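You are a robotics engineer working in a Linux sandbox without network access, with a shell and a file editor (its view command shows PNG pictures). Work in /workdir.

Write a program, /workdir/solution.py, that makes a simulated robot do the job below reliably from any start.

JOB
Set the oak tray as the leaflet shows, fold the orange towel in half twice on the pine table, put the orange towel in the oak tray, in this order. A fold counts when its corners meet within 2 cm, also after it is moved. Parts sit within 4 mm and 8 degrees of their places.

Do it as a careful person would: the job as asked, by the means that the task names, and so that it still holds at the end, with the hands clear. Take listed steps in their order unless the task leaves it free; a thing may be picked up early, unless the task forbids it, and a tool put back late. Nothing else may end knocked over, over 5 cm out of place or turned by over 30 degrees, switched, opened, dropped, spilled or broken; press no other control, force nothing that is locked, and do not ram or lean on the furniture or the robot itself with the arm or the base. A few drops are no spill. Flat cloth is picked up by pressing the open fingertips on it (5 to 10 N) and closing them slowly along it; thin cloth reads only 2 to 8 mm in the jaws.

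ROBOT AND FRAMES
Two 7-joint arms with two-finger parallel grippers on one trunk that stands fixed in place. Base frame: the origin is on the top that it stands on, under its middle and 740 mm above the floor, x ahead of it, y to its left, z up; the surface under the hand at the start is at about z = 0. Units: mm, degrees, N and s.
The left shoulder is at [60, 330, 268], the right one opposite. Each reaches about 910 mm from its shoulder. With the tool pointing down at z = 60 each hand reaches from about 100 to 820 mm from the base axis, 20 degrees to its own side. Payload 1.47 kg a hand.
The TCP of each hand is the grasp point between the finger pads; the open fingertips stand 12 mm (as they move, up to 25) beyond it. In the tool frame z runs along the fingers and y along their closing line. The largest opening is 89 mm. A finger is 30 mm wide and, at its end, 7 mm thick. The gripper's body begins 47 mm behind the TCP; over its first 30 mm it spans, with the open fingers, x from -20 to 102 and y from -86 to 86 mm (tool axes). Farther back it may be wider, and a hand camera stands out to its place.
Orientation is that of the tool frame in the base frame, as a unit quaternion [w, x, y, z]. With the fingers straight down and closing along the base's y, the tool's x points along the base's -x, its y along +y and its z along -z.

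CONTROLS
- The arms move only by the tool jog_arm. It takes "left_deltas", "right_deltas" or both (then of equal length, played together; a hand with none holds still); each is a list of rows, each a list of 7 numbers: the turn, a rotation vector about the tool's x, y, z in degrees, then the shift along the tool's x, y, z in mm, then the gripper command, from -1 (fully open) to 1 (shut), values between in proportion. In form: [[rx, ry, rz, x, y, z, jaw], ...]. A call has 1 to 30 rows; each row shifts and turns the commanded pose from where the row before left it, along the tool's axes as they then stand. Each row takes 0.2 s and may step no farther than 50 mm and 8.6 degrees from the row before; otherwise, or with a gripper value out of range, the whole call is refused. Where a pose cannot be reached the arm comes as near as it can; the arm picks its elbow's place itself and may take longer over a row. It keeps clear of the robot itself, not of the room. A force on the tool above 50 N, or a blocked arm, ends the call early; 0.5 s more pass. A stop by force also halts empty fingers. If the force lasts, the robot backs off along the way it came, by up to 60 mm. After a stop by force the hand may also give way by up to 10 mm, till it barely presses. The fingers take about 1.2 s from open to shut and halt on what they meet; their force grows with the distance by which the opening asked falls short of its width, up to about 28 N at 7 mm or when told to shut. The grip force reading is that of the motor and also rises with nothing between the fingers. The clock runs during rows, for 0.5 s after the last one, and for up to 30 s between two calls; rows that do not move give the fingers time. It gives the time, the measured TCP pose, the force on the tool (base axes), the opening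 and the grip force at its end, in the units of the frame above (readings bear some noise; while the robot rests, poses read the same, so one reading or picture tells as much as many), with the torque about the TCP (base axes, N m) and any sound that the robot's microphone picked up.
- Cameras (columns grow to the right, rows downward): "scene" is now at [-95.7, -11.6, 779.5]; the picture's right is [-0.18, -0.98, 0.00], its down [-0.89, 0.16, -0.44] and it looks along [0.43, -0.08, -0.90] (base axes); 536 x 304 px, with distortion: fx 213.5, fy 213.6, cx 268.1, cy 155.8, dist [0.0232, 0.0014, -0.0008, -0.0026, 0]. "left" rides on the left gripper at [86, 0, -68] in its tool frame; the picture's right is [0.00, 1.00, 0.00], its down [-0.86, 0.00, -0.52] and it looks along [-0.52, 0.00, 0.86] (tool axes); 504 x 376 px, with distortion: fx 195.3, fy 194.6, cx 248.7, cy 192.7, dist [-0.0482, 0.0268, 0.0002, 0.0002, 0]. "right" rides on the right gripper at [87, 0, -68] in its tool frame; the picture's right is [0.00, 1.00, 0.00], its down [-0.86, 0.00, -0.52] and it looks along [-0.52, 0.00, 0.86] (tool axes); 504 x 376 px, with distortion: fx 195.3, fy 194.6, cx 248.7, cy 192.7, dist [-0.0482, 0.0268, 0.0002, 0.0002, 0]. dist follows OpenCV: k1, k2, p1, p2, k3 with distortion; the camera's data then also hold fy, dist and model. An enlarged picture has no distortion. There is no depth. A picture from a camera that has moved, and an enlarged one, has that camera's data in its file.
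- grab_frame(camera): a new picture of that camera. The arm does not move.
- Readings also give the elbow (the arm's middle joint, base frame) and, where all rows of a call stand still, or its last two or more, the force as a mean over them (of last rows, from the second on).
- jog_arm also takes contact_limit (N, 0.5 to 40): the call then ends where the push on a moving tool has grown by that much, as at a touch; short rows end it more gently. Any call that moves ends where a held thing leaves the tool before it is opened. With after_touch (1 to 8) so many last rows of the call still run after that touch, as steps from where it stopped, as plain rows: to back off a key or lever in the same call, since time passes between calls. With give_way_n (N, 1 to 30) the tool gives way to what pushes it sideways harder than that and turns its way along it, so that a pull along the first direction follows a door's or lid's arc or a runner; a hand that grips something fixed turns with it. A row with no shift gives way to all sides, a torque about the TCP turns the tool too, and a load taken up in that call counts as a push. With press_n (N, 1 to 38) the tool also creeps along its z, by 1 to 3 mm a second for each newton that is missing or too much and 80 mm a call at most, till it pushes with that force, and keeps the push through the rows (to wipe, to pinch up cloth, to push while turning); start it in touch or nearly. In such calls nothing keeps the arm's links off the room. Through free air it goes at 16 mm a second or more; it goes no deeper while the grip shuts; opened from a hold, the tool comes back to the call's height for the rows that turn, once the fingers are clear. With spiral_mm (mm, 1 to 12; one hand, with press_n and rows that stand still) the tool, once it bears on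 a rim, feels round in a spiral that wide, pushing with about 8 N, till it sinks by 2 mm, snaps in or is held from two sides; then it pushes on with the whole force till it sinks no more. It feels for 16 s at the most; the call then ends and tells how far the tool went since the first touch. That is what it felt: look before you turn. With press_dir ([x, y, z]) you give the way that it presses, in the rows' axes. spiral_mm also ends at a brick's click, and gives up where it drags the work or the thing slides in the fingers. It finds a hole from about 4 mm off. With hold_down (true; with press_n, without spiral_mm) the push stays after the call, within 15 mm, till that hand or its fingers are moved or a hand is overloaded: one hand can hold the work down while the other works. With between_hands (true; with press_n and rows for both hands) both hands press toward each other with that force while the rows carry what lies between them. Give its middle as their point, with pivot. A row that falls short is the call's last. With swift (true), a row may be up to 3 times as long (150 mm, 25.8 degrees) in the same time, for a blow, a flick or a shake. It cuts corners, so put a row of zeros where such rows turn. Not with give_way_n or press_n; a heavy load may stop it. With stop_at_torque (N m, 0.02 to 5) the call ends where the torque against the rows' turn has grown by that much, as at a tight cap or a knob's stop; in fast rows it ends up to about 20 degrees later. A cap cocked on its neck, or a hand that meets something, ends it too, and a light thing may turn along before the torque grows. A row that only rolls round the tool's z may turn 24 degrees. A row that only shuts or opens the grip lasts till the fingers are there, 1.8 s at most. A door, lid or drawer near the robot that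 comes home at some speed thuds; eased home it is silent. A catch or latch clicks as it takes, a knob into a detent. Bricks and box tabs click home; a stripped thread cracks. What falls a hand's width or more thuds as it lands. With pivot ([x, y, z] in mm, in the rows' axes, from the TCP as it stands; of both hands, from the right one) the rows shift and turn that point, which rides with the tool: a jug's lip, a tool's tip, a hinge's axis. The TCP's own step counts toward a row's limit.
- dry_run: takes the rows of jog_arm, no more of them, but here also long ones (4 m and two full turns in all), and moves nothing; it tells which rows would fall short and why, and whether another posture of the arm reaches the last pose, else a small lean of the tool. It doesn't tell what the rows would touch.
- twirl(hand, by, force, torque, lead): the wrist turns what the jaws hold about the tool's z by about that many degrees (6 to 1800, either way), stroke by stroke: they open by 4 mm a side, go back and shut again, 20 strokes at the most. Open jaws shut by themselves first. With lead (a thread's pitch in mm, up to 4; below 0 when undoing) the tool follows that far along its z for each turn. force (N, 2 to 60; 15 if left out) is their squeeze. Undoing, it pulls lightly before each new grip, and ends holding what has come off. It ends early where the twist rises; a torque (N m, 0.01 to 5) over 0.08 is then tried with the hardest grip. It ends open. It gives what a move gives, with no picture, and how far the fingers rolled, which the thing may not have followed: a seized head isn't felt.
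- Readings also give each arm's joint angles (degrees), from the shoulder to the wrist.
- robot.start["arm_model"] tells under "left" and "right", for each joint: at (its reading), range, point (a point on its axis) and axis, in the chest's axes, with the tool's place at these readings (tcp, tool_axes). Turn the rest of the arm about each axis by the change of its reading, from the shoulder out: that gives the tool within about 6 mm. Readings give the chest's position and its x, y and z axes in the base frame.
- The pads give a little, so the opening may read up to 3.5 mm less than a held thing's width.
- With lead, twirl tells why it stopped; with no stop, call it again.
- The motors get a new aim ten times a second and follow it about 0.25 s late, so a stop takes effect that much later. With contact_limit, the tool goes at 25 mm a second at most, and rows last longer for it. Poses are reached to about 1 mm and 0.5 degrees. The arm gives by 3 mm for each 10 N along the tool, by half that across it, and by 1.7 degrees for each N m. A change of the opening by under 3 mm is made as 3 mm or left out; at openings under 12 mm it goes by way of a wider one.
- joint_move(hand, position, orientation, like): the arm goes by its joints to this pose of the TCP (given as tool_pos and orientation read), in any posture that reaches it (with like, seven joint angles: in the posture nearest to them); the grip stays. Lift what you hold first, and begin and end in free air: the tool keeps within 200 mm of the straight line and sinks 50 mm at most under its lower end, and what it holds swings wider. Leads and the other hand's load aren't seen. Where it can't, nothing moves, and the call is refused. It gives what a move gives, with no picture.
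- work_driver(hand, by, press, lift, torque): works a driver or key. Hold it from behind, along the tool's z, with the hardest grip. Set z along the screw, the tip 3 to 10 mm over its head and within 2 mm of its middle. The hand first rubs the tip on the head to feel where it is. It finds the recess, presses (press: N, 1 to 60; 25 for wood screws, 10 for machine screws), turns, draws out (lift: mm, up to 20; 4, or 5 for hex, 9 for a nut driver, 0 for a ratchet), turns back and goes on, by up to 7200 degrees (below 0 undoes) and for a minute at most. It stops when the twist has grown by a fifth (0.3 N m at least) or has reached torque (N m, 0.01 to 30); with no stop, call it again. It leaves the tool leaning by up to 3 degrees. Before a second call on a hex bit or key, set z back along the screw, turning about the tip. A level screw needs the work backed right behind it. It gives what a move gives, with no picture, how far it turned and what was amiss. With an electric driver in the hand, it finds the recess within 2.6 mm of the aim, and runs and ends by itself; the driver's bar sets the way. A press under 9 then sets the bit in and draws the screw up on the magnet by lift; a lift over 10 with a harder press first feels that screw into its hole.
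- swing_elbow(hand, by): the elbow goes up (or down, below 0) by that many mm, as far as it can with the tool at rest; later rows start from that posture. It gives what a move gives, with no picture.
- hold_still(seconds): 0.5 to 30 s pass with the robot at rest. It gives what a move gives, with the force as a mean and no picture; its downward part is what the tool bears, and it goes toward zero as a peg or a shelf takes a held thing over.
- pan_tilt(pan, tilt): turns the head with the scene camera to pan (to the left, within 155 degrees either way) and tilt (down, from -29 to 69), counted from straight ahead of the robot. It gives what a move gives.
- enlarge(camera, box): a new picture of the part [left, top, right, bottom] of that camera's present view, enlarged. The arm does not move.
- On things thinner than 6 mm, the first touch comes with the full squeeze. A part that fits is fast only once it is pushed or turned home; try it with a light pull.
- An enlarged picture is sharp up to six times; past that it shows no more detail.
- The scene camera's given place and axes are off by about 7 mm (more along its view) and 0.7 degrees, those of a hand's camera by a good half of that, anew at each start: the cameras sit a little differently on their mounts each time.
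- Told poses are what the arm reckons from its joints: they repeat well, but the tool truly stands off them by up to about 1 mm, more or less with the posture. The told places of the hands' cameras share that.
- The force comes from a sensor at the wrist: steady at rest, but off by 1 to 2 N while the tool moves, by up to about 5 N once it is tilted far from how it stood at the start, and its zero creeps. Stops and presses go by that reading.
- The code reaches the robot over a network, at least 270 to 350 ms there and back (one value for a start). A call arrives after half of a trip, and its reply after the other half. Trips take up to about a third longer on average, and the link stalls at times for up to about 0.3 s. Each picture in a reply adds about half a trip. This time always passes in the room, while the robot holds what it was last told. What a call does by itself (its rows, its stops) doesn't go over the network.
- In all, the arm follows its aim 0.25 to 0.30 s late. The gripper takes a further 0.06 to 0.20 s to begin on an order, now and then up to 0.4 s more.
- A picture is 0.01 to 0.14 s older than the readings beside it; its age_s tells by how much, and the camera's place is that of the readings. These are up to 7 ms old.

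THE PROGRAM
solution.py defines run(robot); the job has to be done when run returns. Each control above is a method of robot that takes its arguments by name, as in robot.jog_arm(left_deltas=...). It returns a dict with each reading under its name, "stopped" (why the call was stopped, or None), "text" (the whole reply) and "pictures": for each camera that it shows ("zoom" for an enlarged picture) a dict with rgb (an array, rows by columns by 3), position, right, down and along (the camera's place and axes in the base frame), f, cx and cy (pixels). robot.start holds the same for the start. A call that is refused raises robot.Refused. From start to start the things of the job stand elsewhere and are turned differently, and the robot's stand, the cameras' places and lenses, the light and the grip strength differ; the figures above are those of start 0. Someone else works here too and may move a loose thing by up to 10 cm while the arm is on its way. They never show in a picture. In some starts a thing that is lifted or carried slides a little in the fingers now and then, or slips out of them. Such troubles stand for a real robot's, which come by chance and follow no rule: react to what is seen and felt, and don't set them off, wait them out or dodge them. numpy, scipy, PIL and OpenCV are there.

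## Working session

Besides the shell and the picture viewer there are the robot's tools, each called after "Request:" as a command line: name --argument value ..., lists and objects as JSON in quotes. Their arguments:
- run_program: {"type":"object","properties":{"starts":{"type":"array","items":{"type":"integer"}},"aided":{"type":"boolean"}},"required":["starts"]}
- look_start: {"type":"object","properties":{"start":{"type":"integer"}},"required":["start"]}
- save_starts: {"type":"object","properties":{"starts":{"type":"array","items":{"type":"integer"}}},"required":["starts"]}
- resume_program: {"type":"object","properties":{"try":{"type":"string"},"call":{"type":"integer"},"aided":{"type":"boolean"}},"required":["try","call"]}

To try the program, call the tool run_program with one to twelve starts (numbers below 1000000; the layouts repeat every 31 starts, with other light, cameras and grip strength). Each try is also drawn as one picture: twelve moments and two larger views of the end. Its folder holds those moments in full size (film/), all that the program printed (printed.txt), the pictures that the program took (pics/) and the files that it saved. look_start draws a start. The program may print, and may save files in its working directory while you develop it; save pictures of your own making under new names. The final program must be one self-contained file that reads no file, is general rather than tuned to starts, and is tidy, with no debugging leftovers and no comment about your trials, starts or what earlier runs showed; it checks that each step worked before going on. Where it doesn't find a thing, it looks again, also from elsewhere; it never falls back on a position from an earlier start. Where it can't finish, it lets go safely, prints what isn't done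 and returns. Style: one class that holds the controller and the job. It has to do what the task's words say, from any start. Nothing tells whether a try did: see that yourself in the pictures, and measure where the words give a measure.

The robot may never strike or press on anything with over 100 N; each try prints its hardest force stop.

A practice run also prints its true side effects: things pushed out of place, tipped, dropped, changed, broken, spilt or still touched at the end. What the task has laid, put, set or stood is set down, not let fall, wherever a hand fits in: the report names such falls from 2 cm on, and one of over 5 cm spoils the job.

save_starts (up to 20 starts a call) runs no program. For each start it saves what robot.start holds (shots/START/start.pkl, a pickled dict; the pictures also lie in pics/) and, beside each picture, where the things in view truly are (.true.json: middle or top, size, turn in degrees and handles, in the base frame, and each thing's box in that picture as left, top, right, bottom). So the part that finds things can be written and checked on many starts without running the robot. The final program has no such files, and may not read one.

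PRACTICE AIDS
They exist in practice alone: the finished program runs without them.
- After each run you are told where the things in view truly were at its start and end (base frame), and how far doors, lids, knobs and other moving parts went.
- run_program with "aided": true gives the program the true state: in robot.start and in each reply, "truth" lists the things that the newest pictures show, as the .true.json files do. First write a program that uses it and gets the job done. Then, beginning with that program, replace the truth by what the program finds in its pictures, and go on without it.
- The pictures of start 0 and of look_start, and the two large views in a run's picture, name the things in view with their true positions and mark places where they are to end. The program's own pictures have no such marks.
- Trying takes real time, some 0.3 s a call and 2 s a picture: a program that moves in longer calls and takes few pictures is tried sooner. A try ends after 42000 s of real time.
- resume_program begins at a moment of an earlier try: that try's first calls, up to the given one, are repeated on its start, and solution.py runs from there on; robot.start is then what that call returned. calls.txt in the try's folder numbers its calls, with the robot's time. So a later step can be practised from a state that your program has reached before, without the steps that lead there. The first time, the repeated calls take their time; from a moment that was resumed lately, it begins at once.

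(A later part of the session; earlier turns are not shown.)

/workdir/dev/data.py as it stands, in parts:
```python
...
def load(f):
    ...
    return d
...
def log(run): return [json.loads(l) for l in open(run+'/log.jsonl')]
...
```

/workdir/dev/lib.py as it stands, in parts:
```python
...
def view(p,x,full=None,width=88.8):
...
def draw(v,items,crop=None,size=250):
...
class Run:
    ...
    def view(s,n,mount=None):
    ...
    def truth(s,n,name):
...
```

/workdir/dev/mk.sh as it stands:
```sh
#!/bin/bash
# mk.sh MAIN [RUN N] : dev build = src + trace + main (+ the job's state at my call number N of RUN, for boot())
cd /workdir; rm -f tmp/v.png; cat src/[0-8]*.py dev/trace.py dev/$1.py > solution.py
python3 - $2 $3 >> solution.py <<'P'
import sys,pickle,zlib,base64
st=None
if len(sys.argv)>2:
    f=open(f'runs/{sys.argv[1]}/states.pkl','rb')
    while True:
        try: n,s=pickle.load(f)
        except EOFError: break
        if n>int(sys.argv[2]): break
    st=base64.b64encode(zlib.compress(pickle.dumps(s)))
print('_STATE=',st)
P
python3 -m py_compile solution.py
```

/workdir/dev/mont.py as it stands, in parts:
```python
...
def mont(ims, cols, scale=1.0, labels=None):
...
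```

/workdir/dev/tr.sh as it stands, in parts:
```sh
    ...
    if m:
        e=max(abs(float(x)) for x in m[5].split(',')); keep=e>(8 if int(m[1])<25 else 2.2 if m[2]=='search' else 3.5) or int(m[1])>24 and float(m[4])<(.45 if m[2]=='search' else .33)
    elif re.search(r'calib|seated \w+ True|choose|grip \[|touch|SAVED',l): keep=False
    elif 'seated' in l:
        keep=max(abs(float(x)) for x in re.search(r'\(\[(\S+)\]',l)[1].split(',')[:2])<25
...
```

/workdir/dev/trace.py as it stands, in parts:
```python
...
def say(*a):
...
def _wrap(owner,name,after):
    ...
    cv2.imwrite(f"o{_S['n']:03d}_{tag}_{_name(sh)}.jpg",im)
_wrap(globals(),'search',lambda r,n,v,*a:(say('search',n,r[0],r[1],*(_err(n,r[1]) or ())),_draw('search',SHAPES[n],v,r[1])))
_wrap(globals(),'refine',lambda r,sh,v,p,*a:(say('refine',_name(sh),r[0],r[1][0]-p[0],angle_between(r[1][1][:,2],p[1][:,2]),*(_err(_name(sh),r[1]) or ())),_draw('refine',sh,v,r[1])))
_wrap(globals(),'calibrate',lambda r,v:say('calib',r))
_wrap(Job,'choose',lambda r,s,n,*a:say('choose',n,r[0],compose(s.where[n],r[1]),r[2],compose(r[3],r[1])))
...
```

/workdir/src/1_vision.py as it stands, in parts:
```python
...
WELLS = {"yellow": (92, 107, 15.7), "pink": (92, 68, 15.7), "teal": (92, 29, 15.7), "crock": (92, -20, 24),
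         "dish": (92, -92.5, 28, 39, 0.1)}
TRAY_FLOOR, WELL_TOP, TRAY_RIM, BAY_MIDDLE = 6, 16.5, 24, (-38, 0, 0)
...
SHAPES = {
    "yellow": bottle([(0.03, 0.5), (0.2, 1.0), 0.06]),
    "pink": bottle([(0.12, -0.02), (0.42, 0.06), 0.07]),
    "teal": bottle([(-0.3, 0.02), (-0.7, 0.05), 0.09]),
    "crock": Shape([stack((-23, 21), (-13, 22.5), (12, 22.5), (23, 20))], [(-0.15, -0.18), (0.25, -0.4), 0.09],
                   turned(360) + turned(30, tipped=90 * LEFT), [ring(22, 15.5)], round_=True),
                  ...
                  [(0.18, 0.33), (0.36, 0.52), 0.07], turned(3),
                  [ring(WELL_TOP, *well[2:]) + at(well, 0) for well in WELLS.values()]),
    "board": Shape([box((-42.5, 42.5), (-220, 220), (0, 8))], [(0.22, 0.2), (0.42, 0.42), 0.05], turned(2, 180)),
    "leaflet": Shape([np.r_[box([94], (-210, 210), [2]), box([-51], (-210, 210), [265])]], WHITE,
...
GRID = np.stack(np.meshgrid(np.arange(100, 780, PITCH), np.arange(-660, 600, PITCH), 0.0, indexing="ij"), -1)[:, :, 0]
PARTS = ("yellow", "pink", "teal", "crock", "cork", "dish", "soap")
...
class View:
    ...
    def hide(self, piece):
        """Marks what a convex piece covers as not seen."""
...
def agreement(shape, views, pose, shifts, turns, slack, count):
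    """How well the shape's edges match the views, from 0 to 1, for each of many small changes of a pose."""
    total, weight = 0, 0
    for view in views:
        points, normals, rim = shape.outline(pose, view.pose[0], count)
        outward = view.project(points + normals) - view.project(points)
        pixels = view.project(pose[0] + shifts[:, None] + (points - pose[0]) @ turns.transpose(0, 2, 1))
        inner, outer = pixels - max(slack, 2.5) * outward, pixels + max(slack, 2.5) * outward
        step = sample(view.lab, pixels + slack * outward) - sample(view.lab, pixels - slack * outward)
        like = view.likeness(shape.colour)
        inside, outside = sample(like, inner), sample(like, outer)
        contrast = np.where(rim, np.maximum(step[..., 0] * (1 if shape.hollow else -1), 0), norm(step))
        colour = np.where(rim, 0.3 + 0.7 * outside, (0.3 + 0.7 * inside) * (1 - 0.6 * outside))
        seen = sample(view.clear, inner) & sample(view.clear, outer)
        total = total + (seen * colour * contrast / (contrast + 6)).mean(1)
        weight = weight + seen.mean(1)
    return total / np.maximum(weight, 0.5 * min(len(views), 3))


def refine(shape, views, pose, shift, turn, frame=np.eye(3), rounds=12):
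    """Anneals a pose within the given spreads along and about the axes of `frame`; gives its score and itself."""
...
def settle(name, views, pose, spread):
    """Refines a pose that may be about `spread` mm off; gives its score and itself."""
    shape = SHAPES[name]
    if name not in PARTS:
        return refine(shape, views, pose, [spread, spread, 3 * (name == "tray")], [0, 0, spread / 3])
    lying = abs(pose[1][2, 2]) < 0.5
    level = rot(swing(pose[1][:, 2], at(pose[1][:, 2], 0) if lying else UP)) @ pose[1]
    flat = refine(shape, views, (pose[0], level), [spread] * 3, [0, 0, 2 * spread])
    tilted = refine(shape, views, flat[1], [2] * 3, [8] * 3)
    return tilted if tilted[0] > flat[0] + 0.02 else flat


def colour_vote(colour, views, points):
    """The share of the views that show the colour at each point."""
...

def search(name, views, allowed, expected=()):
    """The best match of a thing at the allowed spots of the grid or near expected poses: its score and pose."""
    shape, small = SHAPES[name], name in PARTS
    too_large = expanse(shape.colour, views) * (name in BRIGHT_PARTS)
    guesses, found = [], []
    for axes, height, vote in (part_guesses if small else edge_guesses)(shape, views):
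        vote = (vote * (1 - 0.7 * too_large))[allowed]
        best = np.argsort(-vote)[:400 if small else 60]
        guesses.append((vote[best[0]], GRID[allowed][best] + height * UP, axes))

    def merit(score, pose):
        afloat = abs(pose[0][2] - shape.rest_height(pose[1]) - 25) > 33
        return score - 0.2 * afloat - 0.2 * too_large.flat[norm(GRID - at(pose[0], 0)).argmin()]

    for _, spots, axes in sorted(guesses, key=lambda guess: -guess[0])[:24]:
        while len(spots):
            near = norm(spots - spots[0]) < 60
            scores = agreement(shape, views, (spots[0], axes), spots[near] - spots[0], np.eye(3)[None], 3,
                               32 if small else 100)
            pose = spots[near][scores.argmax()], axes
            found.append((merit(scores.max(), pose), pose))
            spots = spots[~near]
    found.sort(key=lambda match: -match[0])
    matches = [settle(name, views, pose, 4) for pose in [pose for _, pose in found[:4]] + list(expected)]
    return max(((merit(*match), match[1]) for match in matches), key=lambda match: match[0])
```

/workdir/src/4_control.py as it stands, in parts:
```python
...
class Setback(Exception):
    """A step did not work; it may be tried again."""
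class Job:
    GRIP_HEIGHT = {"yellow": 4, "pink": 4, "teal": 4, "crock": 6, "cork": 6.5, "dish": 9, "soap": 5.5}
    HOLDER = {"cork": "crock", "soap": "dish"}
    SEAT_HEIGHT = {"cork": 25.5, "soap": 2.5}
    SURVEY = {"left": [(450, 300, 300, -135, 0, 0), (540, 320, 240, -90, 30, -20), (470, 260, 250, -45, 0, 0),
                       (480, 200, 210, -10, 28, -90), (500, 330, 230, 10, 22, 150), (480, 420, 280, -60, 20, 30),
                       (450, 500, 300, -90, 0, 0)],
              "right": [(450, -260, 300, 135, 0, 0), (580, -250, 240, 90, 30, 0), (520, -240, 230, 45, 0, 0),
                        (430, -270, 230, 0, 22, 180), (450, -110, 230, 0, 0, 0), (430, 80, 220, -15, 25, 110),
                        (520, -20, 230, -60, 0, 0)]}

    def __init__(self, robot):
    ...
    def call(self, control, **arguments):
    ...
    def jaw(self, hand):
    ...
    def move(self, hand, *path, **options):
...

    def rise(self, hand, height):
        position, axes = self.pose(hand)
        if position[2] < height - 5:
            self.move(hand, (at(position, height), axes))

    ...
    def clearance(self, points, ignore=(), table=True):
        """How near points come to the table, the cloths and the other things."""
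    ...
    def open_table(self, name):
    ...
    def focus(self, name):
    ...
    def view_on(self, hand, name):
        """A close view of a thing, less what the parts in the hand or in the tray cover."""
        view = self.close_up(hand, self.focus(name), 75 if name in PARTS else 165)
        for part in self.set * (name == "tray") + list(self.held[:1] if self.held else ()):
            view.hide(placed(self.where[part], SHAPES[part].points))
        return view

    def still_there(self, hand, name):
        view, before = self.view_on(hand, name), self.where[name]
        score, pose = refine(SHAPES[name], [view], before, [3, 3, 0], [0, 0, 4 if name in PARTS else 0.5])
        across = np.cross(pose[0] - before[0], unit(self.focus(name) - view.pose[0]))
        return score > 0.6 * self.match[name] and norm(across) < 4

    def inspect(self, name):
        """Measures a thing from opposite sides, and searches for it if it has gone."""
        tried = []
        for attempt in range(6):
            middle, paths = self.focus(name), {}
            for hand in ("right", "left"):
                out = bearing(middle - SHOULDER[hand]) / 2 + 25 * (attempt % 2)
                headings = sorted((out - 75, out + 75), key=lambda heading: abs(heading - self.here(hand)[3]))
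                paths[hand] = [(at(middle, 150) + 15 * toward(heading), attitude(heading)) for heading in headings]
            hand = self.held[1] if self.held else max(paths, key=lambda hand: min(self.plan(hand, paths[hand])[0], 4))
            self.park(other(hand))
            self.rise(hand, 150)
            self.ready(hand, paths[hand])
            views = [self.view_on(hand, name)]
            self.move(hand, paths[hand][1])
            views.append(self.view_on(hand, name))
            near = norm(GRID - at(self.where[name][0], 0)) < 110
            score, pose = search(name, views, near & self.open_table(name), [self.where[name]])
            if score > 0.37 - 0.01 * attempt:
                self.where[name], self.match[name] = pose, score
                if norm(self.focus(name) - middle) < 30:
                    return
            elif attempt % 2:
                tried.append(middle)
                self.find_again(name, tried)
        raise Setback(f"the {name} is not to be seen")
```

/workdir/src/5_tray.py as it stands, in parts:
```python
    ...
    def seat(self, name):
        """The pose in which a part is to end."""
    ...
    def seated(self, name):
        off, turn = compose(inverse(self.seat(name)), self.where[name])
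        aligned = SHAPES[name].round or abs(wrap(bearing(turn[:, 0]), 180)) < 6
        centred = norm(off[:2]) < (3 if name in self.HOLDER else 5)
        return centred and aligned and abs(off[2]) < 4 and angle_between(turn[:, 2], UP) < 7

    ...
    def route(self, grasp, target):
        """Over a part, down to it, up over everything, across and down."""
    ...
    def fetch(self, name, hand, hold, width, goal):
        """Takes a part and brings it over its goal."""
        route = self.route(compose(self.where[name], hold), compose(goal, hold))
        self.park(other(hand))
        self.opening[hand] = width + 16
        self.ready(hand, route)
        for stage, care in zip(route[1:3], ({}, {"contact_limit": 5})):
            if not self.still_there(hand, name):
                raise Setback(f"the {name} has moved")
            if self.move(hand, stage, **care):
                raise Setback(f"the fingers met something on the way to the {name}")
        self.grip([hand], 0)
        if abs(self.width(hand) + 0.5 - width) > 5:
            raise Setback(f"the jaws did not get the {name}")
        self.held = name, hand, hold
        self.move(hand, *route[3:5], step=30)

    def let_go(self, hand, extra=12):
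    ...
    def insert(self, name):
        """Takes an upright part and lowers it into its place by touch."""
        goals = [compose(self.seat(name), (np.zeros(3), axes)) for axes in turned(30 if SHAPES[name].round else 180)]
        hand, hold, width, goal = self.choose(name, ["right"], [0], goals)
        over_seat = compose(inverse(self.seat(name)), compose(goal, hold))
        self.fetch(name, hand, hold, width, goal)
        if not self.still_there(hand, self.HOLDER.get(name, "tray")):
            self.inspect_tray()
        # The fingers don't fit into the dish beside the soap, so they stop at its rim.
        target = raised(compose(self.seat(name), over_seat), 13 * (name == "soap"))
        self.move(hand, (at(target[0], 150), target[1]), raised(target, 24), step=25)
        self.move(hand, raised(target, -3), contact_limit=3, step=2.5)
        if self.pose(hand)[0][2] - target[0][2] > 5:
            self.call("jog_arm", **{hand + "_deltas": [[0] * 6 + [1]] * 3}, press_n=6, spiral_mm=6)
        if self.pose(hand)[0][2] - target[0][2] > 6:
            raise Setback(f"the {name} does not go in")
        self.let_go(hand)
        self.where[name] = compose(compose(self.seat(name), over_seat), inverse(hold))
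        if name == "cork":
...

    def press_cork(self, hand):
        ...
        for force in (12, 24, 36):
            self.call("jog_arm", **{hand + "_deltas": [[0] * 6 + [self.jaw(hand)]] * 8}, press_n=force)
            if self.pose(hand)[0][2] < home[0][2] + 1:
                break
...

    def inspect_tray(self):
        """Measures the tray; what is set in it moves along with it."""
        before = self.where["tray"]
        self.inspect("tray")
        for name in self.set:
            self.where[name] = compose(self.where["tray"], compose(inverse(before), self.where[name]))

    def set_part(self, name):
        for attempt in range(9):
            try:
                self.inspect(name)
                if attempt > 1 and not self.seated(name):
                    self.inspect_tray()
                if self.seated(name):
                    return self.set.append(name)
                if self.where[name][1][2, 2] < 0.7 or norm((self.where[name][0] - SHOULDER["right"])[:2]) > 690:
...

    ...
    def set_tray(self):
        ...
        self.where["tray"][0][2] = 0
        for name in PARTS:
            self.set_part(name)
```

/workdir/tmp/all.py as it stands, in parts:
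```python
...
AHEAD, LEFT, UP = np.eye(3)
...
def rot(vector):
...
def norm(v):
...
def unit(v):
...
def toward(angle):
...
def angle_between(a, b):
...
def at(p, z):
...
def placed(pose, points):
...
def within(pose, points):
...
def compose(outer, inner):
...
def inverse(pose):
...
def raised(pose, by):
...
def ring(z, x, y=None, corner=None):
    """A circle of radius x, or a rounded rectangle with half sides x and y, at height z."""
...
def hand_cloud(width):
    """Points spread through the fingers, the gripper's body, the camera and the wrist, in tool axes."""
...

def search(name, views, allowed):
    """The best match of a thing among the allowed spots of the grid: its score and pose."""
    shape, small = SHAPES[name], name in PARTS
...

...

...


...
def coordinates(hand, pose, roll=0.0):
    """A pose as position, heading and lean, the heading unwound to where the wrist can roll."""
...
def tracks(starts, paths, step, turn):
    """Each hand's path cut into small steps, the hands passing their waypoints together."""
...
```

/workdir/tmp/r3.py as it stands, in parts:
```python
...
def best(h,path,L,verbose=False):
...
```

Request:
run_program --starts '[57,74,29,1]' --aided true

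```text
start 57: the program ran to its end; ended at 891 s after 420 calls; force stops 0; side effects: none; picture: runs/035_start57/film.png
truly, at the start (base frame, mm): oak tray middle [572.0, -280.0, 12.0], turned 94.0 degrees; teal miniature middle [345.0, -9.0, 44.0], turned 90.0 degrees; pink miniature middle [334.0, 67.0, 44.0], turned -172.0 degrees; yellow miniature middle [408.0, 4.0, 36.0], turned -87.0 degrees; stoneware crock middle [328.0, -136.0, 31.0], turned -160.0 degrees; wide cork middle [397.0, -72.0, 15.0], turned 176.0 degrees; china dish middle [357.0, -378.0, 19.0], turned 119.0 degrees; olive soap tablet middle [345.0, -264.0, 19.0], turned 90.0 degrees; orange towel middle [610.0, 153.0, 20.0], its own corners [[618.0, 221.0, 3.0], [491.0, 137.0, 12.0], [665.0, 87.0, 3.0], [683.0, 190.0, 4.0]], 31% lying open; pine table top [340.0, -110.0, 0.0], turned -90.0 degrees; oak tray top [575.0, -318.0, 6.0], turned 94.0 degrees; toiletries board middle [345.0, -150.0, 4.0], turned 90.0 degrees; oak tray leaflet middle [175.0, -27.0, 133.0], turned 91.0 degrees
truly, at the end (base frame, mm): oak tray middle [572.0, -280.0, 12.0], turned 94.0 degrees; teal miniature middle [538.0, -192.0, 42.0], turned 95.0 degrees; pink miniature middle [498.0, -195.0, 42.0], turned -168.0 degrees; yellow miniature middle [459.0, -197.0, 42.0], turned -84.0 degrees; stoneware crock middle [586.0, -190.0, 29.0], turned -156.0 degrees; wide cork middle [586.0, -190.0, 55.0], turned -178.0 degrees; china dish middle [657.0, -184.0, 18.0], turned 94.0 degrees; olive soap tablet middle [658.0, -184.0, 31.0], turned 94.0 degrees; orange towel middle [610.0, 153.0, 20.0], its own corners [[618.0, 221.0, 3.0], [491.0, 137.0, 12.0], [665.0, 87.0, 3.0], [683.0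, 190.0, 4.0]], 31% lying open; pine table top [340.0, -110.0, 0.0], turned -90.0 degrees; oak tray top [575.0, -318.0, 6.0], turned 94.0 degrees; toiletries board middle [345.0, -150.0, 4.0], turned 90.0 degrees; oak tray leaflet middle [175.0, -27.0, 133.0], turned 91.0 degrees
Trying again: stopped in row 9 (right hand): the held thing left the tool; the commanded pose is now the measured one
Trying again: the jaws did not get the cork
Trying again: the tray is not to be seen
Trying again: the tray is not to be seen

start 74: the program ran to its end; ended at 980 s after 461 calls; force stops 0; side effects: none; picture: runs/035_start74/film.png
truly, at the start (base frame, mm): oak tray middle [573.0, -149.0, 12.0], turned 89.0 degrees; teal miniature middle [437.0, 41.0, 14.0], turned 88.0 degrees; pink miniature middle [372.0, 213.0, 14.0], turned -1.0 degrees; yellow miniature middle [345.0, 35.0, 44.0], turned 90.0 degrees; stoneware crock middle [345.0, -30.0, 31.0], turned 90.0 degrees; wide cork middle [418.0, 107.0, 11.0], turned -75.0 degrees; china dish middle [311.0, -276.0, 19.0], turned -45.0 degrees; olive soap tablet middle [312.0, -110.0, 19.0], turned -143.0 degrees; orange towel middle [633.0, 265.0, 23.0], its own corners [[617.0, 337.0, 3.0], [528.0, 230.0, 15.0], [718.0, 216.0, 3.0], [637.0, 337.0, 79.0]], 29% lying open; pine table top [340.0, -10.0, 0.0], turned -90.0 degrees; oak tray top [572.0, -187.0, 6.0], turned 89.0 degrees; toiletries board middle [345.0, -50.0, 4.0], turned 90.0 degrees; oak tray leaflet middle [168.0, 2.0, 133.0], turned 90.0 degrees; yellow t-shirt middle [606.0, -442.0, 31.0], its own corners (two of the hem, then the upper outer ends) [[574.0, -453.0, 9.0], [600.0, -460.0, 1.0], [664.0, -528.0, 1.0], [579.0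, -342.0, 2.0]], the middle of its top edge [649.0, -425.0, 2.0], 22% lying open
truly, at the end (base frame, mm): oak tray middle [573.0, -151.0, 12.0], turned 89.0 degrees; teal miniature middle [546.0, -59.0, 42.0], turned -64.0 degrees; pink miniature middle [507.0, -59.0, 42.0], turned -96.0 degrees; yellow miniature middle [469.0, -59.0, 42.0], turned 119.0 degrees; stoneware crock middle [595.0, -61.0, 29.0], turned 60.0 degrees; wide cork middle [596.0, -61.0, 55.0], turned -50.0 degrees; china dish middle [667.0, -62.0, 18.0], turned -91.0 degrees; olive soap tablet middle [667.0, -62.0, 31.0], turned -91.0 degrees; orange towel middle [633.0, 265.0, 23.0], its own corners [[617.0, 337.0, 3.0], [528.0, 230.0, 15.0], [718.0, 216.0, 3.0], [637.0, 337.0, 79.0]], 29% lying open; pine table top [340.0, -10.0, 0.0], turned -90.0 degrees; oak tray top [572.0, -189.0, 6.0], turned 89.0 degrees; toiletries board middle [345.0, -50.0, 4.0], turned 90.0 degrees; oak tray leaflet middle [168.0, 2.0, 133.0], turned 90.0 degrees
Trying again: the tray is not to be seen
Trying again: the tray is not to be seen

start 29: the program ran to its end; ended at 916 s after 414 calls; force stops 0; side effects: none; picture: runs/035_start29/film.png
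truly, at the start (base frame, mm): oak tray middle [552.0, -166.0, 12.0], turned -2.0 degrees; teal miniature middle [412.0, 88.0, 36.0], turned 23.0 degrees; pink miniature middle [376.0, 142.0, 44.0], turned -88.0 degrees; yellow miniature middle [421.0, 14.0, 36.0], turned -95.0 degrees; stoneware crock middle [354.0, 2.0, 31.0], turned -165.0 degrees; wide cork middle [363.0, -106.0, 19.0], turned -21.0 degrees; china dish middle [342.0, -267.0, 20.0], turned -51.0 degrees; olive soap tablet middle [289.0, -165.0, 15.0], turned 0.0 degrees; orange towel middle [655.0, 301.0, 16.0], its own corners [[621.0, 361.0, 3.0], [557.0, 232.0, 15.0], [748.0, 266.0, -12.0], [697.0, 391.0, 3.0]], 33% lying open; pine table top [340.0, -10.0, 0.0], turned -90.0 degrees; oak tray top [514.0, -164.0, 6.0], turned -2.0 degrees; toiletries board middle [345.0, -50.0, 4.0], turned 90.0 degrees; oak tray leaflet middle [170.0, 20.0, 133.0], turned 90.0 degrees; yellow t-shirt middle [606.0, -441.0, 31.0], its own corners (two of the hem, then the upper outer ends) [[574.0, -453.0, 9.0], [600.0, -460.0, 1.0], [664.0, -528.0, 1.0], [579.0, -342.0, 2.0]], the middle of its top edge [650.0, -425.0, 2.0], 22% lying open
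truly, at the end (base frame, mm): oak tray middle [554.0, -166.0, 12.0], turned -2.0 degrees; teal miniature middle [645.0, -140.0, 42.0], turned 50.0 degrees; pink miniature middle [647.0, -101.0, 42.0], turned -61.0 degrees; yellow miniature middle [648.0, -63.0, 42.0], turned -97.0 degrees; stoneware crock middle [644.0, -190.0, 29.0], turned -133.0 degrees; wide cork middle [644.0, -190.0, 55.0], turned 8.0 degrees; china dish middle [641.0, -262.0, 18.0], turned 178.0 degrees; olive soap tablet middle [640.0, -262.0, 31.0], turned -2.0 degrees; orange towel middle [655.0, 301.0, 16.0], its own corners [[621.0, 361.0, 3.0], [557.0, 232.0, 15.0], [748.0, 266.0, -12.0], [697.0, 391.0, 3.0]], 33% lying open; pine table top [340.0, -10.0, 0.0], turned -90.0 degrees; oak tray top [516.0, -165.0, 6.0], turned -2.0 degrees; toiletries board middle [345.0, -50.0, 4.0], turned 90.0 degrees; oak tray leaflet middle [170.0, 20.0, 133.0], turned 90.0 degrees
Trying again: the tray is not to be seen
Trying again: the tray is not to be seen

start 1: the program ran to its end; ended at 341 s after 160 calls; force stops 0; side effects: none; picture: runs/035_start1/film.png
truly, at the start (base frame, mm): oak tray middle [559.0, -214.0, 12.0], turned -173.0 degrees; teal miniature middle [345.0, 41.0, 44.0], turned 90.0 degrees; pink miniature middle [345.0, 97.0, 44.0], turned 90.0 degrees; yellow miniature middle [384.0, -15.0, 44.0], turned 66.0 degrees; stoneware crock middle [412.0, 70.0, 27.0], turned 48.0 degrees; wide cork middle [351.0, -110.0, 19.0], turned 14.0 degrees; china dish middle [325.0, -304.0, 20.0], turned 166.0 degrees; olive soap tablet middle [316.0, -204.0, 19.0], turned -160.0 degrees; orange towel middle [513.0, 199.0, 23.0], its own corners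 [[543.0, 273.0, 4.0], [405.0, 214.0, 11.0], [570.0, 122.0, 3.0], [539.0, 265.0, 58.0]], 26% lying open; pine table top [340.0, -60.0, 0.0], turned -90.0 degrees; oak tray top [597.0, -209.0, 6.0], turned -173.0 degrees; toiletries board middle [345.0, -100.0, 4.0], turned 90.0 degrees; oak tray leaflet middle [175.0, -18.0, 133.0], turned 89.0 degrees; yellow t-shirt middle [606.0, -492.0, 31.0], its own corners (two of the hem, then the upper outer ends) [[574.0, -503.0, 9.0], [600.0, -510.0, 1.0], [664.0, -578.0, 1.0], [579.0, -392.0, 2.0]], the middle of its top edge [649.0, -475.0, 2.0], 22% lying open
truly, at the end (base frame, mm): oak tray middle [559.0, -214.0, 12.0], turned -173.0 degrees; teal miniature middle [345.0, 41.0, 44.0], turned 90.0 degrees; pink miniature middle [345.0, 97.0, 44.0], turned 90.0 degrees; yellow miniature middle [483.0, -330.0, 42.0], turned 73.0 degrees; stoneware crock middle [412.0, 70.0, 27.0], turned 48.0 degrees; wide cork middle [351.0, -110.0, 19.0], turned 14.0 degrees; china dish middle [325.0, -304.0, 20.0], turned 166.0 degrees; olive soap tablet middle [316.0, -204.0, 19.0], turned -160.0 degrees; orange towel middle [513.0, 199.0, 23.0], its own corners [[543.0, 273.0, 4.0], [405.0, 214.0, 11.0], [570.0, 122.0, 3.0], [539.0, 265.0, 58.0]], 26% lying open; pine table top [340.0, -60.0, 0.0], turned -90.0 degrees; oak tray top [597.0, -209.0, 6.0], turned -173.0 degrees; yellow t-shirt middle [606.0, -492.0, 31.0], its own corners (two of the hem, then the upper outer ends) [[574.0, -503.0, 9.0], [600.0, -510.0, 1.0], [664.0, -578.0, 1.0], [579.0, -392.0, 2.0]], the middle of its top edge [649.0, -475.0, 2.0], 22% lying open; toiletries board middle [345.0, -100.0, 4.0], turned 90.0 degrees
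Trying again: the yellow is not to be seen
Trying again: the yellow is not to be seen
```

```bash
cd /workdir; dev/tr.sh 035 | head -70
```

```text
== 035_start1 #160 DEV STOP
#48 search yellow .60 ([544,-403,21.0] y40 t90) err [61,-73,-21.0]  0
#52 search yellow .39 ([486,-335,35] y5 t33) err [3.0,-5.3,-7.0]  0
#56 search yellow .60 ([545,-405,19.2] y40 t90) err [62,-75,-22.8]  0
#61 search yellow .36 ([480,-329,19.9] y-51 t136) err [-3.1,1.2,-22.1]  0
#65 search yellow .53 ([543,-405,19.3] y31 t85) err [60,-75,-22.7]  0
#70 search yellow .44 ([490,-339,35] y8 t42) err [6.7,-9.0,-7.2]  0
#70 SETBACK the yellow is not to be seen
#74 search yellow .58 ([545,-408,15.2] y20 t90) err [62,-78,-26.8]  0
#79 search yellow .20 ([627,-411,21.8] y0 t90) err [144,-81,-20.2]  0
#92 search yellow .47 ([483,-330,46] y-0 t7) err [.40,.50,3.9]  0
#96 search yellow .61 ([544,-404,20.6] y40 t90) err [61,-74,-21.4]  0
#100 search yellow .21 ([480,-333,16.4] y-121 t90) err [-3.3,-3.2,-25.6]  0
#117 search yellow .59 ([545,-404,20.0] y40 t90) err [62,-74,-22.0]  0
#121 search yellow .33 ([479,-329,19.7] y-49 t44) err [-3.8,.90,-22.3]  0
#121 SETBACK the yellow is not to be seen
#125 search yellow .51 ([544,-407,16.0] y40 t90) err [61,-77,-26.0]  0
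#130 search yellow .24 ([485,-336,6.5] y-160 t90) err [2.4,-6.2,-36]  0
#144 search yellow .48 ([483,-330,45] y-0 t8) err [.10,-.20,2.6]  0
#148 search yellow .61 ([545,-403,21.0] y20 t90) err [62,-73,-21.0]  0
#152 search yellow .46 ([484,-330,51] y-0 t6) err [1.4,-.00,9.5]  0
#156 search yellow .61 ([545,-404,20.6] y40 t90) err [62,-74,-21.4]  0
#160 search yellow .33 ([483,-332,37] y0 t0) err [-.00,-1.5,-4.9]  0
#160 SETBACK the yellow is not to be seen
#160 DEV STOP
== 035_start29 #414 DEV STOP
#60 refine tray .28 [1.7,-.97,.00] .00 err [.30,-.90] .31 0
#85 refine tray .27 [1.9,-1.4,.00] .00 err [.70,-.50] .60 0
#157 refine tray .24 [2.1,.87,.00] .00 err [-.80,1.9] -1.4 0
#161 search tray .25 ([553,-165,.36] y-3 t0) err [-1.1,.90] -.50 0
#165 search tray .29 ([552,-166,-.07] y-3 t0) err [-1.6,.10] -.51 0
#178 search tray .34 ([552,-167,-2.3] y-2 t0) err [-1.5,-1.1] -.10 0
#182 search tray .26 ([553,-165,.35] y-3 t0) err [-1.2,1.2] -.69 0
#186 search tray .28 ([553,-166,.16] y-2 t0) err [-1.3,-.30] -.38 0
#199 search tray .34 ([553,-167,-2.1] y-2 t0) err [-1.4,-1.1] -.11 0
#203 search tray .27 ([553,-165,.45] y-2 t0) err [-1.1,.60] -.45 0
#207 search tray .29 ([552,-166,.05] y-2 t0) err [-1.6,-.30] -.38 0
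#220 search tray .33 ([553,-167,-2.3] y-2 t0) err [-1.5,-1.0] .01 0
#220 SETBACK the tray is not to be seen
#236 refine tray .29 [-1.8,.91,.00] .00 err [-3.3,-.10] .33 0
#266 seated soap False ([.31,.67,10.8] y-180 t0)
#282 seated soap False ([1.1,.66,10.8] y180 t0)
#286 search tray .29 ([549,-148,-6.1] y88 t0) err [-4.8,18.4] -.38 0
#290 search tray .30 ([548,-167,2.0] y88 t0) err [-6.3,-.60] .10 0
#303 search tray .28 ([553,-167,-1.5] y-2 t0) err [-.90,-1.2] -.18 0
#307 search tray .30 ([548,-177,-5.9] y88 t0) err [-5.8,-11.4] -.30 0
#311 search tray .31 ([548,-167,1.1] y88 t0) err [-6.0,-.80] .16 0
#324 search tray .27 ([553,-167,-1.8] y-2 t0) err [-1.2,-1.0] .00 0
#328 search tray .30 ([548,-177,-6.1] y88 t0) err [-5.8,-11.4] -.24 0
#332 search tray .31 ([548,-167,1.0] y88 t0) err [-6.4,-1.0] .09 0
#345 search tray .27 ([553,-167,-1.5] y-2 t0) err [-.80,-1.1] -.13 0
#345 SETBACK the tray is not to be seen
#350 seated soap False ([1.0,.56,11.0] y-0 t0)
#354 search tray .31 ([548,-177,-5.9] y88 t0) err [-6.0,-11.2] .16 0
#358 search tray .30 ([548,-167,1.7] y88 t0) err [-6.0,-.70] .16 0
#371 search tray .28 ([553,-167,-1.5] y-2 t0) err [-1.2,-1.0] -.07 0
#376 search tray .30 ([548,-177,-6.0] y88 t0) err [-5.9,-11.4] -.03 0
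#380 search tray .30 ([548,-166,2.0] y88 t0) err [-6.3,-.50] .10 0
#393 search tray .28 ([553,-167,-1.5] y-2 t0) err [-.90,-1.3] -.25 0
#397 search tray .30 ([548,-178,-6.1] y88 t0) err [-5.7,-11.6] -.19 0
#401 search tray .31 ([548,-167,1.2] y88 t0) err [-6.1,-1.0] .08 0
#414 search tray .28 ([553,-167,-1.3] y-2 t0) err [-1.0,-.90] -.13 0
#414 SETBACK the tray is not to be seen
#414 DEV STOP
== 035_start57 #420 DEV STOP
#24 search leaflet .32 ([175,-61,.00] y1 t0) err [.10,-34] -.35 0
#28 search tray .58 ([572,-283,.45] y94 t0) err [.10,-2.7] -.07 0
#48 search yellow .58 ([459,-199,43] y0 t3) err [.80,-2.3,1.3]  0
#119 TEXT jog_arm [stopped in row 9 (right hand): the held thing left the tool; the commanded pose is now the measured one]
#119 SETBACK stopped in row 9 (right hand): the held thing left the tool; the commanded pose is now the measured one
```

```bash
cd /workdir; dev/tr.sh 035 | sed -n '70,200p' | grep -v "search tray\|soap False" | head -30; grep -h -B6 -A1 "did not get" runs/035_start57/say.txt | cut -c1-130; cat > tmp/t5.py <<'E'
import sys,re; sys.path.insert(0,'dev')
from lib import *
ims=[]
for d,n,name in (('035_start1',48,'yellow'),('035_start29',161,'tray'),('035_start29',286,'tray')):
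        R=Run(d)
        ks=[k for k in R.files if k<=n][-2:]; t=R.truth(n,name); c=np.array(t['centre'])*[1,1,name!='tray']; vs=[R.view(k) for k in ks]
        s,p=settle(name,vs,(c,rot(UP*t['yaw'])),3); print(d,n,round(s,2),p[0]-c,angle_between(p[1][:,2],UP).round(),t['tilt'])
        ims+=[draw(v,[(SHAPES[name],p)]) for v in vs]
cv2.imwrite('tmp/v.png',mont(ims,3,.75))
E
python3 tmp/t5.py 2>&1 | tail
```

```text
#119 SETBACK stopped in row 9 (right hand): the held thing left the tool; the commanded pose is now the measured one
#124 search cork .44 ([447,-129,11.9] y0 t0) err [.10,.20,.90]  0
#128 search cork .46 ([447,-129,13.3] y-0 t19) err [.10,-.40,2.3]  0
#132 refine cork .43 [.68,5.5,.00] .33 err [.80,5.2,2.3]  0
#134 SETBACK the jaws did not get the cork
#140 search cork .43 ([488,-69,11.7] y0 t0) err [.30,-.70,.70]  0
#144 search cork .43 ([488,-69,11.4] y0 t0) err [.40,-.60,.40]  0
#183 refine tray .32 [-5.3,-.46,.00] .00 err [-4.6,-2.1] -.46 0
#283 SETBACK the tray is not to be seen
#351 SETBACK the tray is not to be seen
#420 SETBACK the tray is not to be seen
#420 DEV STOP
== 035_start74 #461 DEV STOP
#61 refine pink .71 [-.51,-4.6,.00] 1.1 err [.10,-3.9,-.90]  90
#151 search cork .42 ([419,108,10.5] y0 t0) err [.80,.90,-.50]  0
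#174 seated cork False ([.26,-3.4,.39] y30 t0)
#182 refine crock .18 [1.3,-3.1,.00] .05 err [1.9,-2.4,-72]  1
#214 refine tray .32 [-3.7,2.6,.00] .00 err [-2.4,1.9] -2.0 0
#323 SETBACK the tray is not to be seen
#392 SETBACK the tray is not to be seen
#461 SETBACK the tray is not to be seen
#461 DEV STOP
#128 search cork .46 ([447,-129,13.3] y-0 t19) err [.10,-.40,2.3]  0
#128 seated cork False ([-138,61,-42] y-0 t19)
#128 choose cork right ([446,-121,37] y82 t161) 38 ([585,-190,80] y23 t180)
#130 refine cork .51 [.90,1.4,.00] .22 err [1.0,1.0,2.3]  0
#132 refine cork .43 [.68,5.5,.00] .33 err [.80,5.2,2.3]  0
#134 grip [r,.00,16.2]
#134 SETBACK the jaws did not get the cork
#140 search cork .43 ([488,-69,11.7] y0 t0) err [.30,-.70,.70]  0
035_start1 48 0.5 [-0.4 -1.9  2.7] 0.0 0
035_start29 161 0.24 [-0.9  0.5  0.8] 0.0 0
035_start29 286 0.24 [-0.5 -0.3 -0.3] 0.0 0
```

View /workdir/tmp/v.png

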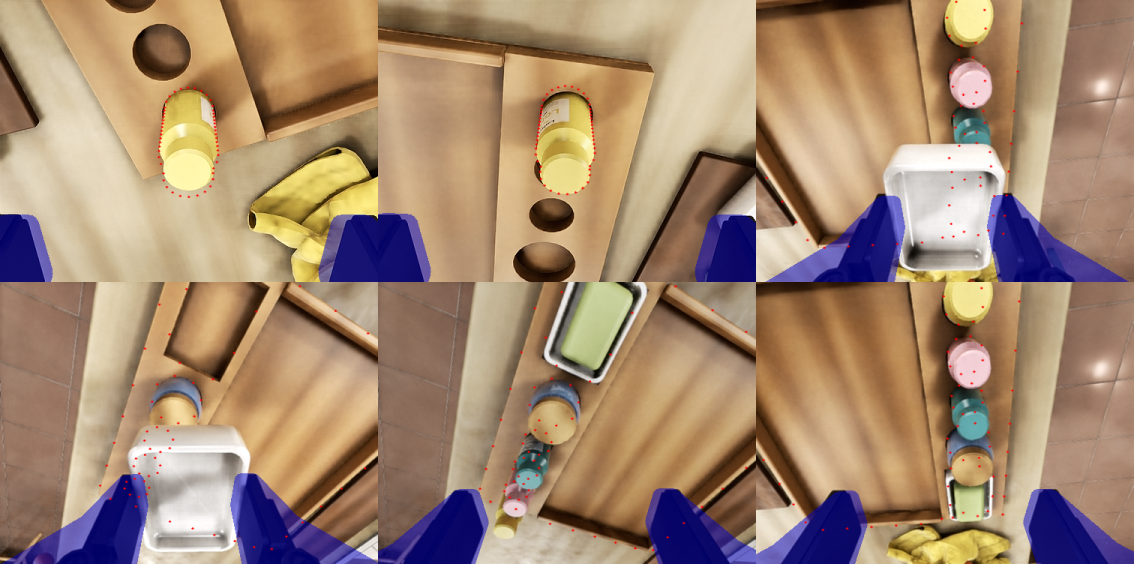

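```bash
cd /workdir; for s in 74 29; do grep -A12 "choose cork" runs/035_start$s/say.txt | grep touch | head -6| cut -c1-100; done
python3 - <<'E'
s=open('src/1_vision.py').read()
s=s.replace('''                  [ring(WELL_TOP, *well[2:]) + at(well, 0) for well in WELLS.values()]),''','''                  [ring(WELL_TOP, *well[2:]) + at(well, 0) for well in WELLS.values()]
                  + [ring(20, 88, 131, 0.1) + BAY_MIDDLE]),''')
s=s.replace("return total / np.maximum(weight, 0.5 * min(len(views), 3))","return total / np.maximum(weight, (0.7 if shape.points.max() < 50 else 0.3) * min(len(views), 3))")
open('src/1_vision.py','w').write(s)
E
cat >> dev/lib.py <<'E'
def states(R):
    f=open(R.d+'/states.pkl','rb'); S={}
    while True:
        try: n,s=pickle.load(f); S[n]=s
        except EOFError: return S
def cases(pattern,kind='search',names=PARTS,last=260):
    import re
    for d in sorted(glob.glob('runs/'+pattern)):
        R=Run(d); S=states(R); seen=set()
        for l in open(d+'/say.txt'):
            m=re.match(r'#(\d+) '+kind+r' (\w+)',l)
            if m and 24<int(m[1])<last and m[2] in names and R.log[int(m[1])]['call']=='enlarge':
                n,name=int(m[1]),m[2]; t=R.truth(n,name); key=(name,*t['centre'],len(S[n]['set']))
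                if key in seen: continue
                seen.add(key); vs=[R.view(k) for k in [k for k in R.files if k<=n][-2 if kind=='search' else -1:]]
                for p in S[n]['set']*(name=='tray')+list(S[n]['held'][:1] if S[n]['held'] else ()):
                    for v in vs[-1:] if S[n]['held'] and p==S[n]['held'][0] else vs: v.hide(placed(S[n]['where'][p],SHAPES[p].points))
                yield d[5:],n,name,vs,t
E
cat > tmp/t6.py <<'E'
import sys; sys.path.insert(0,'dev')
from lib import *
out=[]
for d,n,name,vs,t in cases('035*','refine',['tray']):
    P=(at(t['centre'],0),rot(UP*t['yaw'])); s,p=refine(SHAPES[name],vs,P,[3,3,0],[0,0,.5])
    out.append((round(s,2),round(norm(p[0]-P[0])),round(max(refine(SHAPES[name],vs,(P[0]+30*toward(a),P[1]),[3,3,0],[0,0,.5])[0] for a in (20,80,170,250)),2)))
print(' '.join('%.2f/%d/%.2f'%o for o in out))
for d,n,name,vs,t in cases('03[45]*','search',['cork','dish','soap']):
    sh=SHAPES[name]; c=np.array(t['centre']); f=refine(sh,vs,(c,rot(UP*t['yaw'])),[4]*3,[0,0,8]); g=refine(sh,vs,f[1],[2]*3,[8]*3)
    print(d,n,name,'true',t['tilt'],c[2],'flat %.2f gain %.3f tilt %.0f'%(f[0],g[0]-f[0],angle_between(g[1][1][:,2],UP)),f[1][0]-c)
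E
python3 tmp/t6.py 2>&1 | tail -40
```

```text
#161 touch r [594.4, -57.8, 85.7] [-.50,-.20,-.50]
#162 TEXT jog_arm [the right tool went since the first touch: [-3.5, -4.7, -3.0]]
#162 touch r [591.7, -62.3, 81.7] [5.1,-2.1,5.6]
#167 touch r [594.4, -58.6, 92.0] [-.40,.00,.80]
#168 touch r [594.8, -58.0, 90.6] [-3.8,-1.8,12.0]
#188 touch r [595.7, -60.0, 87.6] [-1.4,.00,-.60]
#131 touch r [642.6, -188.7, 86.0] [.60,.00,.30]
#132 TEXT jog_arm [the right tool went since the first touch: [2.8, -1.9, -3.9]]
#132 touch r [645.7, -190.8, 81.7] [-3.8,3.1,6.9]
#137 touch r [642.5, -188.9, 90.7] [-.20,-.10,1.1]
#138 touch r [643.7, -189.2, 90.0] [-2.5,-1.5,11.7]
0.48/1/0.29 0.52/2/0.24 0.41/2/0.30 0.41/4/0.36 0.43/4/0.31 0.35/2/0.23 0.45/4/0.28 0.44/4/0.28 0.45/3/0.27 0.46/4/0.30 0.44/5/0.32 0.49/2/0.25 0.40/1/0.28 0.46/1/0.27 0.40/1/0.27 0.39/4/0.26
034_start57 148 cork true 25 15.0 flat 0.41 gain 0.078 tilt 25 [1.7 0.2 2. ]
034_start57 164 cork true 5 58.0 flat 0.46 gain 0.015 tilt 5 [-0.1 -0.9  1.7]
034_start74 150 cork true 0 11.0 flat 0.40 gain 0.008 tilt 4 [1.1 0.7 1.1]
034_start74 167 cork true 3 56.0 flat 0.46 gain -0.004 tilt 9 [ 1.1 -0.6  0.9]
035_start29 121 cork true 0 19.0 flat 0.55 gain 0.004 tilt 5 [0.1 0.3 0.2]
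035_start29 144 cork true 1 55.0 flat 0.48 gain -0.007 tilt 3 [-0.4  0.4  0.2]
035_start29 149 dish true 0 20.0 flat 0.73 gain 0.001 tilt 1 [-0.4 -0.2 -0.7]
035_start29 228 dish true 0 12.0 flat 0.71 gain -0.013 tilt 1 [-0.1  0.3 -0.7]
035_start29 245 dish true 0 18.0 flat 0.69 gain -0.003 tilt 1 [-0.6 -0.2 -0.2]
035_start29 250 soap true 17 15.0 flat 0.83 gain 0.010 tilt 14 [ 0.4 -0.1  0.1]
035_start57 112 cork true 25 15.0 flat 0.41 gain 0.051 tilt 24 [2.1 0.5 0.9]
035_start57 124 cork true 0 11.0 flat 0.43 gain 0.033 tilt 26 [0.  0.3 0.9]
035_start57 140 cork true 0 11.0 flat 0.43 gain 0.017 tilt 6 [ 0.2 -0.9  0.5]
035_start57 171 cork true 0 55.0 flat 0.47 gain 0.010 tilt 5 [ 0.1 -0.3  0.5]
035_start57 175 dish true 10 19.0 flat 0.53 gain 0.114 tilt 10 [ 0.1 -0.1 -1. ]
035_start57 195 dish true 0 18.0 flat 0.63 gain 0.027 tilt 2 [ 0.1 -0.5  0.2]
035_start57 199 soap true 0 19.0 flat 0.77 gain 0.002 tilt 6 [-0.  -0.9  0.6]
035_start57 216 soap true 0 31.0 flat 0.69 gain -0.001 tilt 6 [ 0.  -1.3  0.4]
035_start57 232 soap true 0 31.0 flat 0.68 gain 0.008 tilt 9 [ 0.3 -1.2  0.6]
035_start74 151 cork true 0 11.0 flat 0.42 gain 0.016 tilt 3 [ 0.8  0.9 -0.6]
035_start74 174 cork true 0 55.0 flat 0.48 gain 0.009 tilt 4 [ 0.9 -0.6 -0.5]
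035_start74 201 cork true 0 55.0 flat 0.48 gain 0.004 tilt 4 [ 0.2  0.4 -0. ]
035_start74 206 dish true 9 19.0 flat 0.56 gain 0.130 tilt 9 [ 1.2  0.8 -2.2]
035_start74 222 dish true 0 18.0 flat 0.64 gain -0.000 tilt 1 [ 0.7  0.2 -0.9]
035_start74 226 soap true 0 19.0 flat 0.73 gain 0.012 tilt 3 [ 1.3  0.5 -0.1]
035_start74 243 soap true 0 31.0 flat 0.74 gain 0.002 tilt 1 [ 1.1  0.1 -0.5]
035_start74 259 soap true 0 31.0 flat 0.74 gain -0.003 tilt 1 [ 0.6 -0.1 -0.8]
```

```bash
cd /workdir; python3 - <<'E'
s=open('src/1_vision.py').read()
s=s.replace("+ [ring(20, 88, 131, 0.1) + BAY_MIDDLE]),","+ [np.array([(x, y * side, z) for side in (1, -1)\n                               for x, y, z in ((50, 131, WELL_TOP), (50, 131, TRAY_RIM), (-126, 131, TRAY_RIM))[::side]])]),")
s=s.replace("flat[0] + 0.02","flat[0] + 0.04")
s=s.replace('''    matches = [settle(name, views, pose, 4) for pose in [pose for _, pose in found[:4]] + list(expected)]
    return max(((merit(*match), match[1]) for match in matches), key=lambda match: match[0])''','''    best = max((settle(name, views, pose, 4) for _, pose in found[:4]), key=lambda match: merit(*match))
    return merit(*best), best[1]''')
s=s.replace("def search(name, views, allowed, expected=()):","def search(name, views, allowed):").replace("at the allowed spots of the grid or near expected poses: its","among the allowed spots of the grid: its")
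s+='''

def locate(name, views, expected, allowed):
    """The match of a thing at its expected pose, unless there is a clearly better one nearby."""
    score, pose = settle(name, views, expected, 4)
    if score < 0.55:
        nearby = search(name, views, allowed & (norm(GRID - at(expected[0], 0)) < 110))
        if nearby[0] > score + 0.08 * (score > 0.3):
            return nearby
    return score, pose
'''
open('src/1_vision.py','w').write(s)
s=open('src/4_control.py').read()
s=s.replace('''            near = norm(GRID - at(self.where[name][0], 0)) < 110
            score, pose = search(name, views, near & self.open_table(name), [self.where[name]])
            if score > 0.37 - 0.01 * attempt:''','''            score, pose = locate(name, views, self.where[name], self.open_table(name))
            if score > (0.37 if name in PARTS else 0.3) - 0.01 * attempt:''')
s=s.replace('''                    return
            elif attempt % 2:''','''                    return views
            elif attempt % 2:''')
s=s.replace("75 if name in PARTS else 165)","75 if name in PARTS else 300 if self.set else 165)")
s=s.replace('''        score, pose = refine(SHAPES[name], [view], before, [3, 3, 0], [0, 0, 4 if name in PARTS else 0.5])
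        across = np.cross(pose[0] - before[0], unit(self.focus(name) - view.pose[0]))
        return score > 0.6 * self.match[name] and norm(across) < 4''','''        if name in PARTS:
            score, pose = refine(SHAPES[name], [view], before, [3, 3, 0], [0, 0, 4])
        else:
            score, pose = locate(name, [view], before, self.open_table(name))
        across = np.cross(pose[0] - before[0], unit(before[0] - view.pose[0]))
        return score > 0.55 * self.match[name] and norm(across) < (4 if name in PARTS else 6)''')
s=s.replace("paths[hand] = [(at(middle, 150) + 15","paths[hand] = [(at(middle, height) + 15").replace("        tried = []\n","        tried, height = [], 210 if name == \"tray\" and self.set else 150\n")
open('src/4_control.py','w').write(s)
s=open('src/5_tray.py').read()
s=s.replace("(3 if name in self.HOLDER else 5)",'(3 if name == "soap" else 5)')
s=s.replace('''        # The fingers don't fit into the dish beside the soap, so they stop at its rim.
        target = raised(compose(self.seat(name), over_seat), 13 * (name == "soap"))
        self.move(hand, (at(target[0], 150), target[1]), raised(target, 24), step=25)
        self.move(hand, raised(target, -3), contact_limit=3, step=2.5)
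        if self.pose(hand)[0][2] - target[0][2] > 5:
            self.call("jog_arm", **{hand + "_deltas": [[0] * 6 + [1]] * 3}, press_n=6, spiral_mm=6)
''','''        target = compose(self.seat(name), over_seat)
        self.move(hand, (at(target[0], self.pose(hand)[0][2]), target[1]), raised(target, 22), step=25)
        self.move(hand, raised(target, -3), contact_limit=3, step=2.5)
        for short, search_round in ((4, {}), (6, {"spiral_mm": 6})):
            if self.pose(hand)[0][2] - target[0][2] > short:
                self.press(hand, 8, **search_round)
''')
s=s.replace('''            self.call("jog_arm", **{hand + "_deltas": [[0] * 6 + [self.jaw(hand)]] * 8}, press_n=force)
''','''            self.press(hand, force)
''')
s=s.replace('''        self.move(hand, *route[3:5], step=30)
''','''        cloud = np.r_[hand_cloud(width), within(hold, SHAPES[name].points)]
        for height in range(int(max(route[2][0][2], route[5][0][2])) + 30, 200, 10):
            way = [(at(position, height), axes) for position, axes in route[3:5]]
            poses = tracks({hand: coordinates(hand, way[0])}, {hand: way[1:]}, 15, 8)[hand]
            if self.clearance(np.concatenate([placed(pose, cloud) for pose in poses]), [name]) > 14:
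                break
        self.move(hand, *way, step=30)
''').replace('"""Takes a part and brings it over its goal."""','"""Takes a part and brings it over its goal, no higher than the things in its way call for."""')
s=s[:s.index("    def inspect_tray")]+'''    def inspect_tray(self):
        """Measures the tray, and checks that the parts set so far show in their places."""
        before = self.where["tray"]
        views = self.inspect("tray")
        moved = compose(self.where["tray"], inverse(before))
        if self.set and norm(placed(moved, self.focus("tray")) - self.focus("tray")) < 4:
            self.where["tray"] = before
        for view in views:
            view.clear[:] = 1
        for name in list(self.set):
            self.where[name] = compose(self.where["tray"], compose(inverse(before), self.where[name]))
            if colour_vote(SHAPES[name].colour, views, placed(self.where[name], 0.9 * SHAPES[name].points)[None]).mean() < 0.08:
                self.set.remove(name)

'''+s[s.index("    def set_part"):]
s=s.replace('''        for name in PARTS:
            self.set_part(name)
''','''        for _ in range(3):
            for name in PARTS:
                if name not in self.set:
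                    self.set_part(name)
            self.inspect_tray()
            if len(self.set) == len(PARTS):
                return
        raise Setback("the parts do not stay in their places")
''')
open('src/5_tray.py','w').write(s)
s=open('src/4_control.py').read()
s=s.replace('"soap": 2.5}','"soap": 13}').replace('"soap": 5.5}','"soap": 7}')
s=s.replace('''    def rise(self''','''    def press(self, hand, force, **options):
        self.call("jog_arm", **{hand + "_deltas": [[0] * 6 + [self.jaw(hand)]] * 7}, press_n=force, **options)

    def rise(self''')
open('src/4_control.py','w').write(s)
s=open('dev/trace.py').read()
s=s.replace("_wrap(globals(),'search',lambda r,n,v,*a:","for _k in ('search','locate'): _wrap(globals(),_k,lambda r,n,v,*a:").replace("say('search',n,","say('search' if len(v)>1 else 'refine',n,")
s=s.replace("_wrap(globals(),'calibrate'","_wrap(globals(),'colour_vote',lambda r,c,v,p:len(p)==1 and say('vote',r.mean()))\n_wrap(globals(),'calibrate'")
open('dev/trace.py','w').write(s)
E
sed -i "s/    elif 'seated' in l:/    elif 'vote' in l: keep=float(l.split()[-1])<.15\n    elif 'seated' in l:/; s/else 2.2 if/else 3 if/; s/else 3.5)/else 6)/; s/(.45 if/(.4 if/" dev/tr.sh
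dev/mk.sh m_tray
```

```text
(no output)
```

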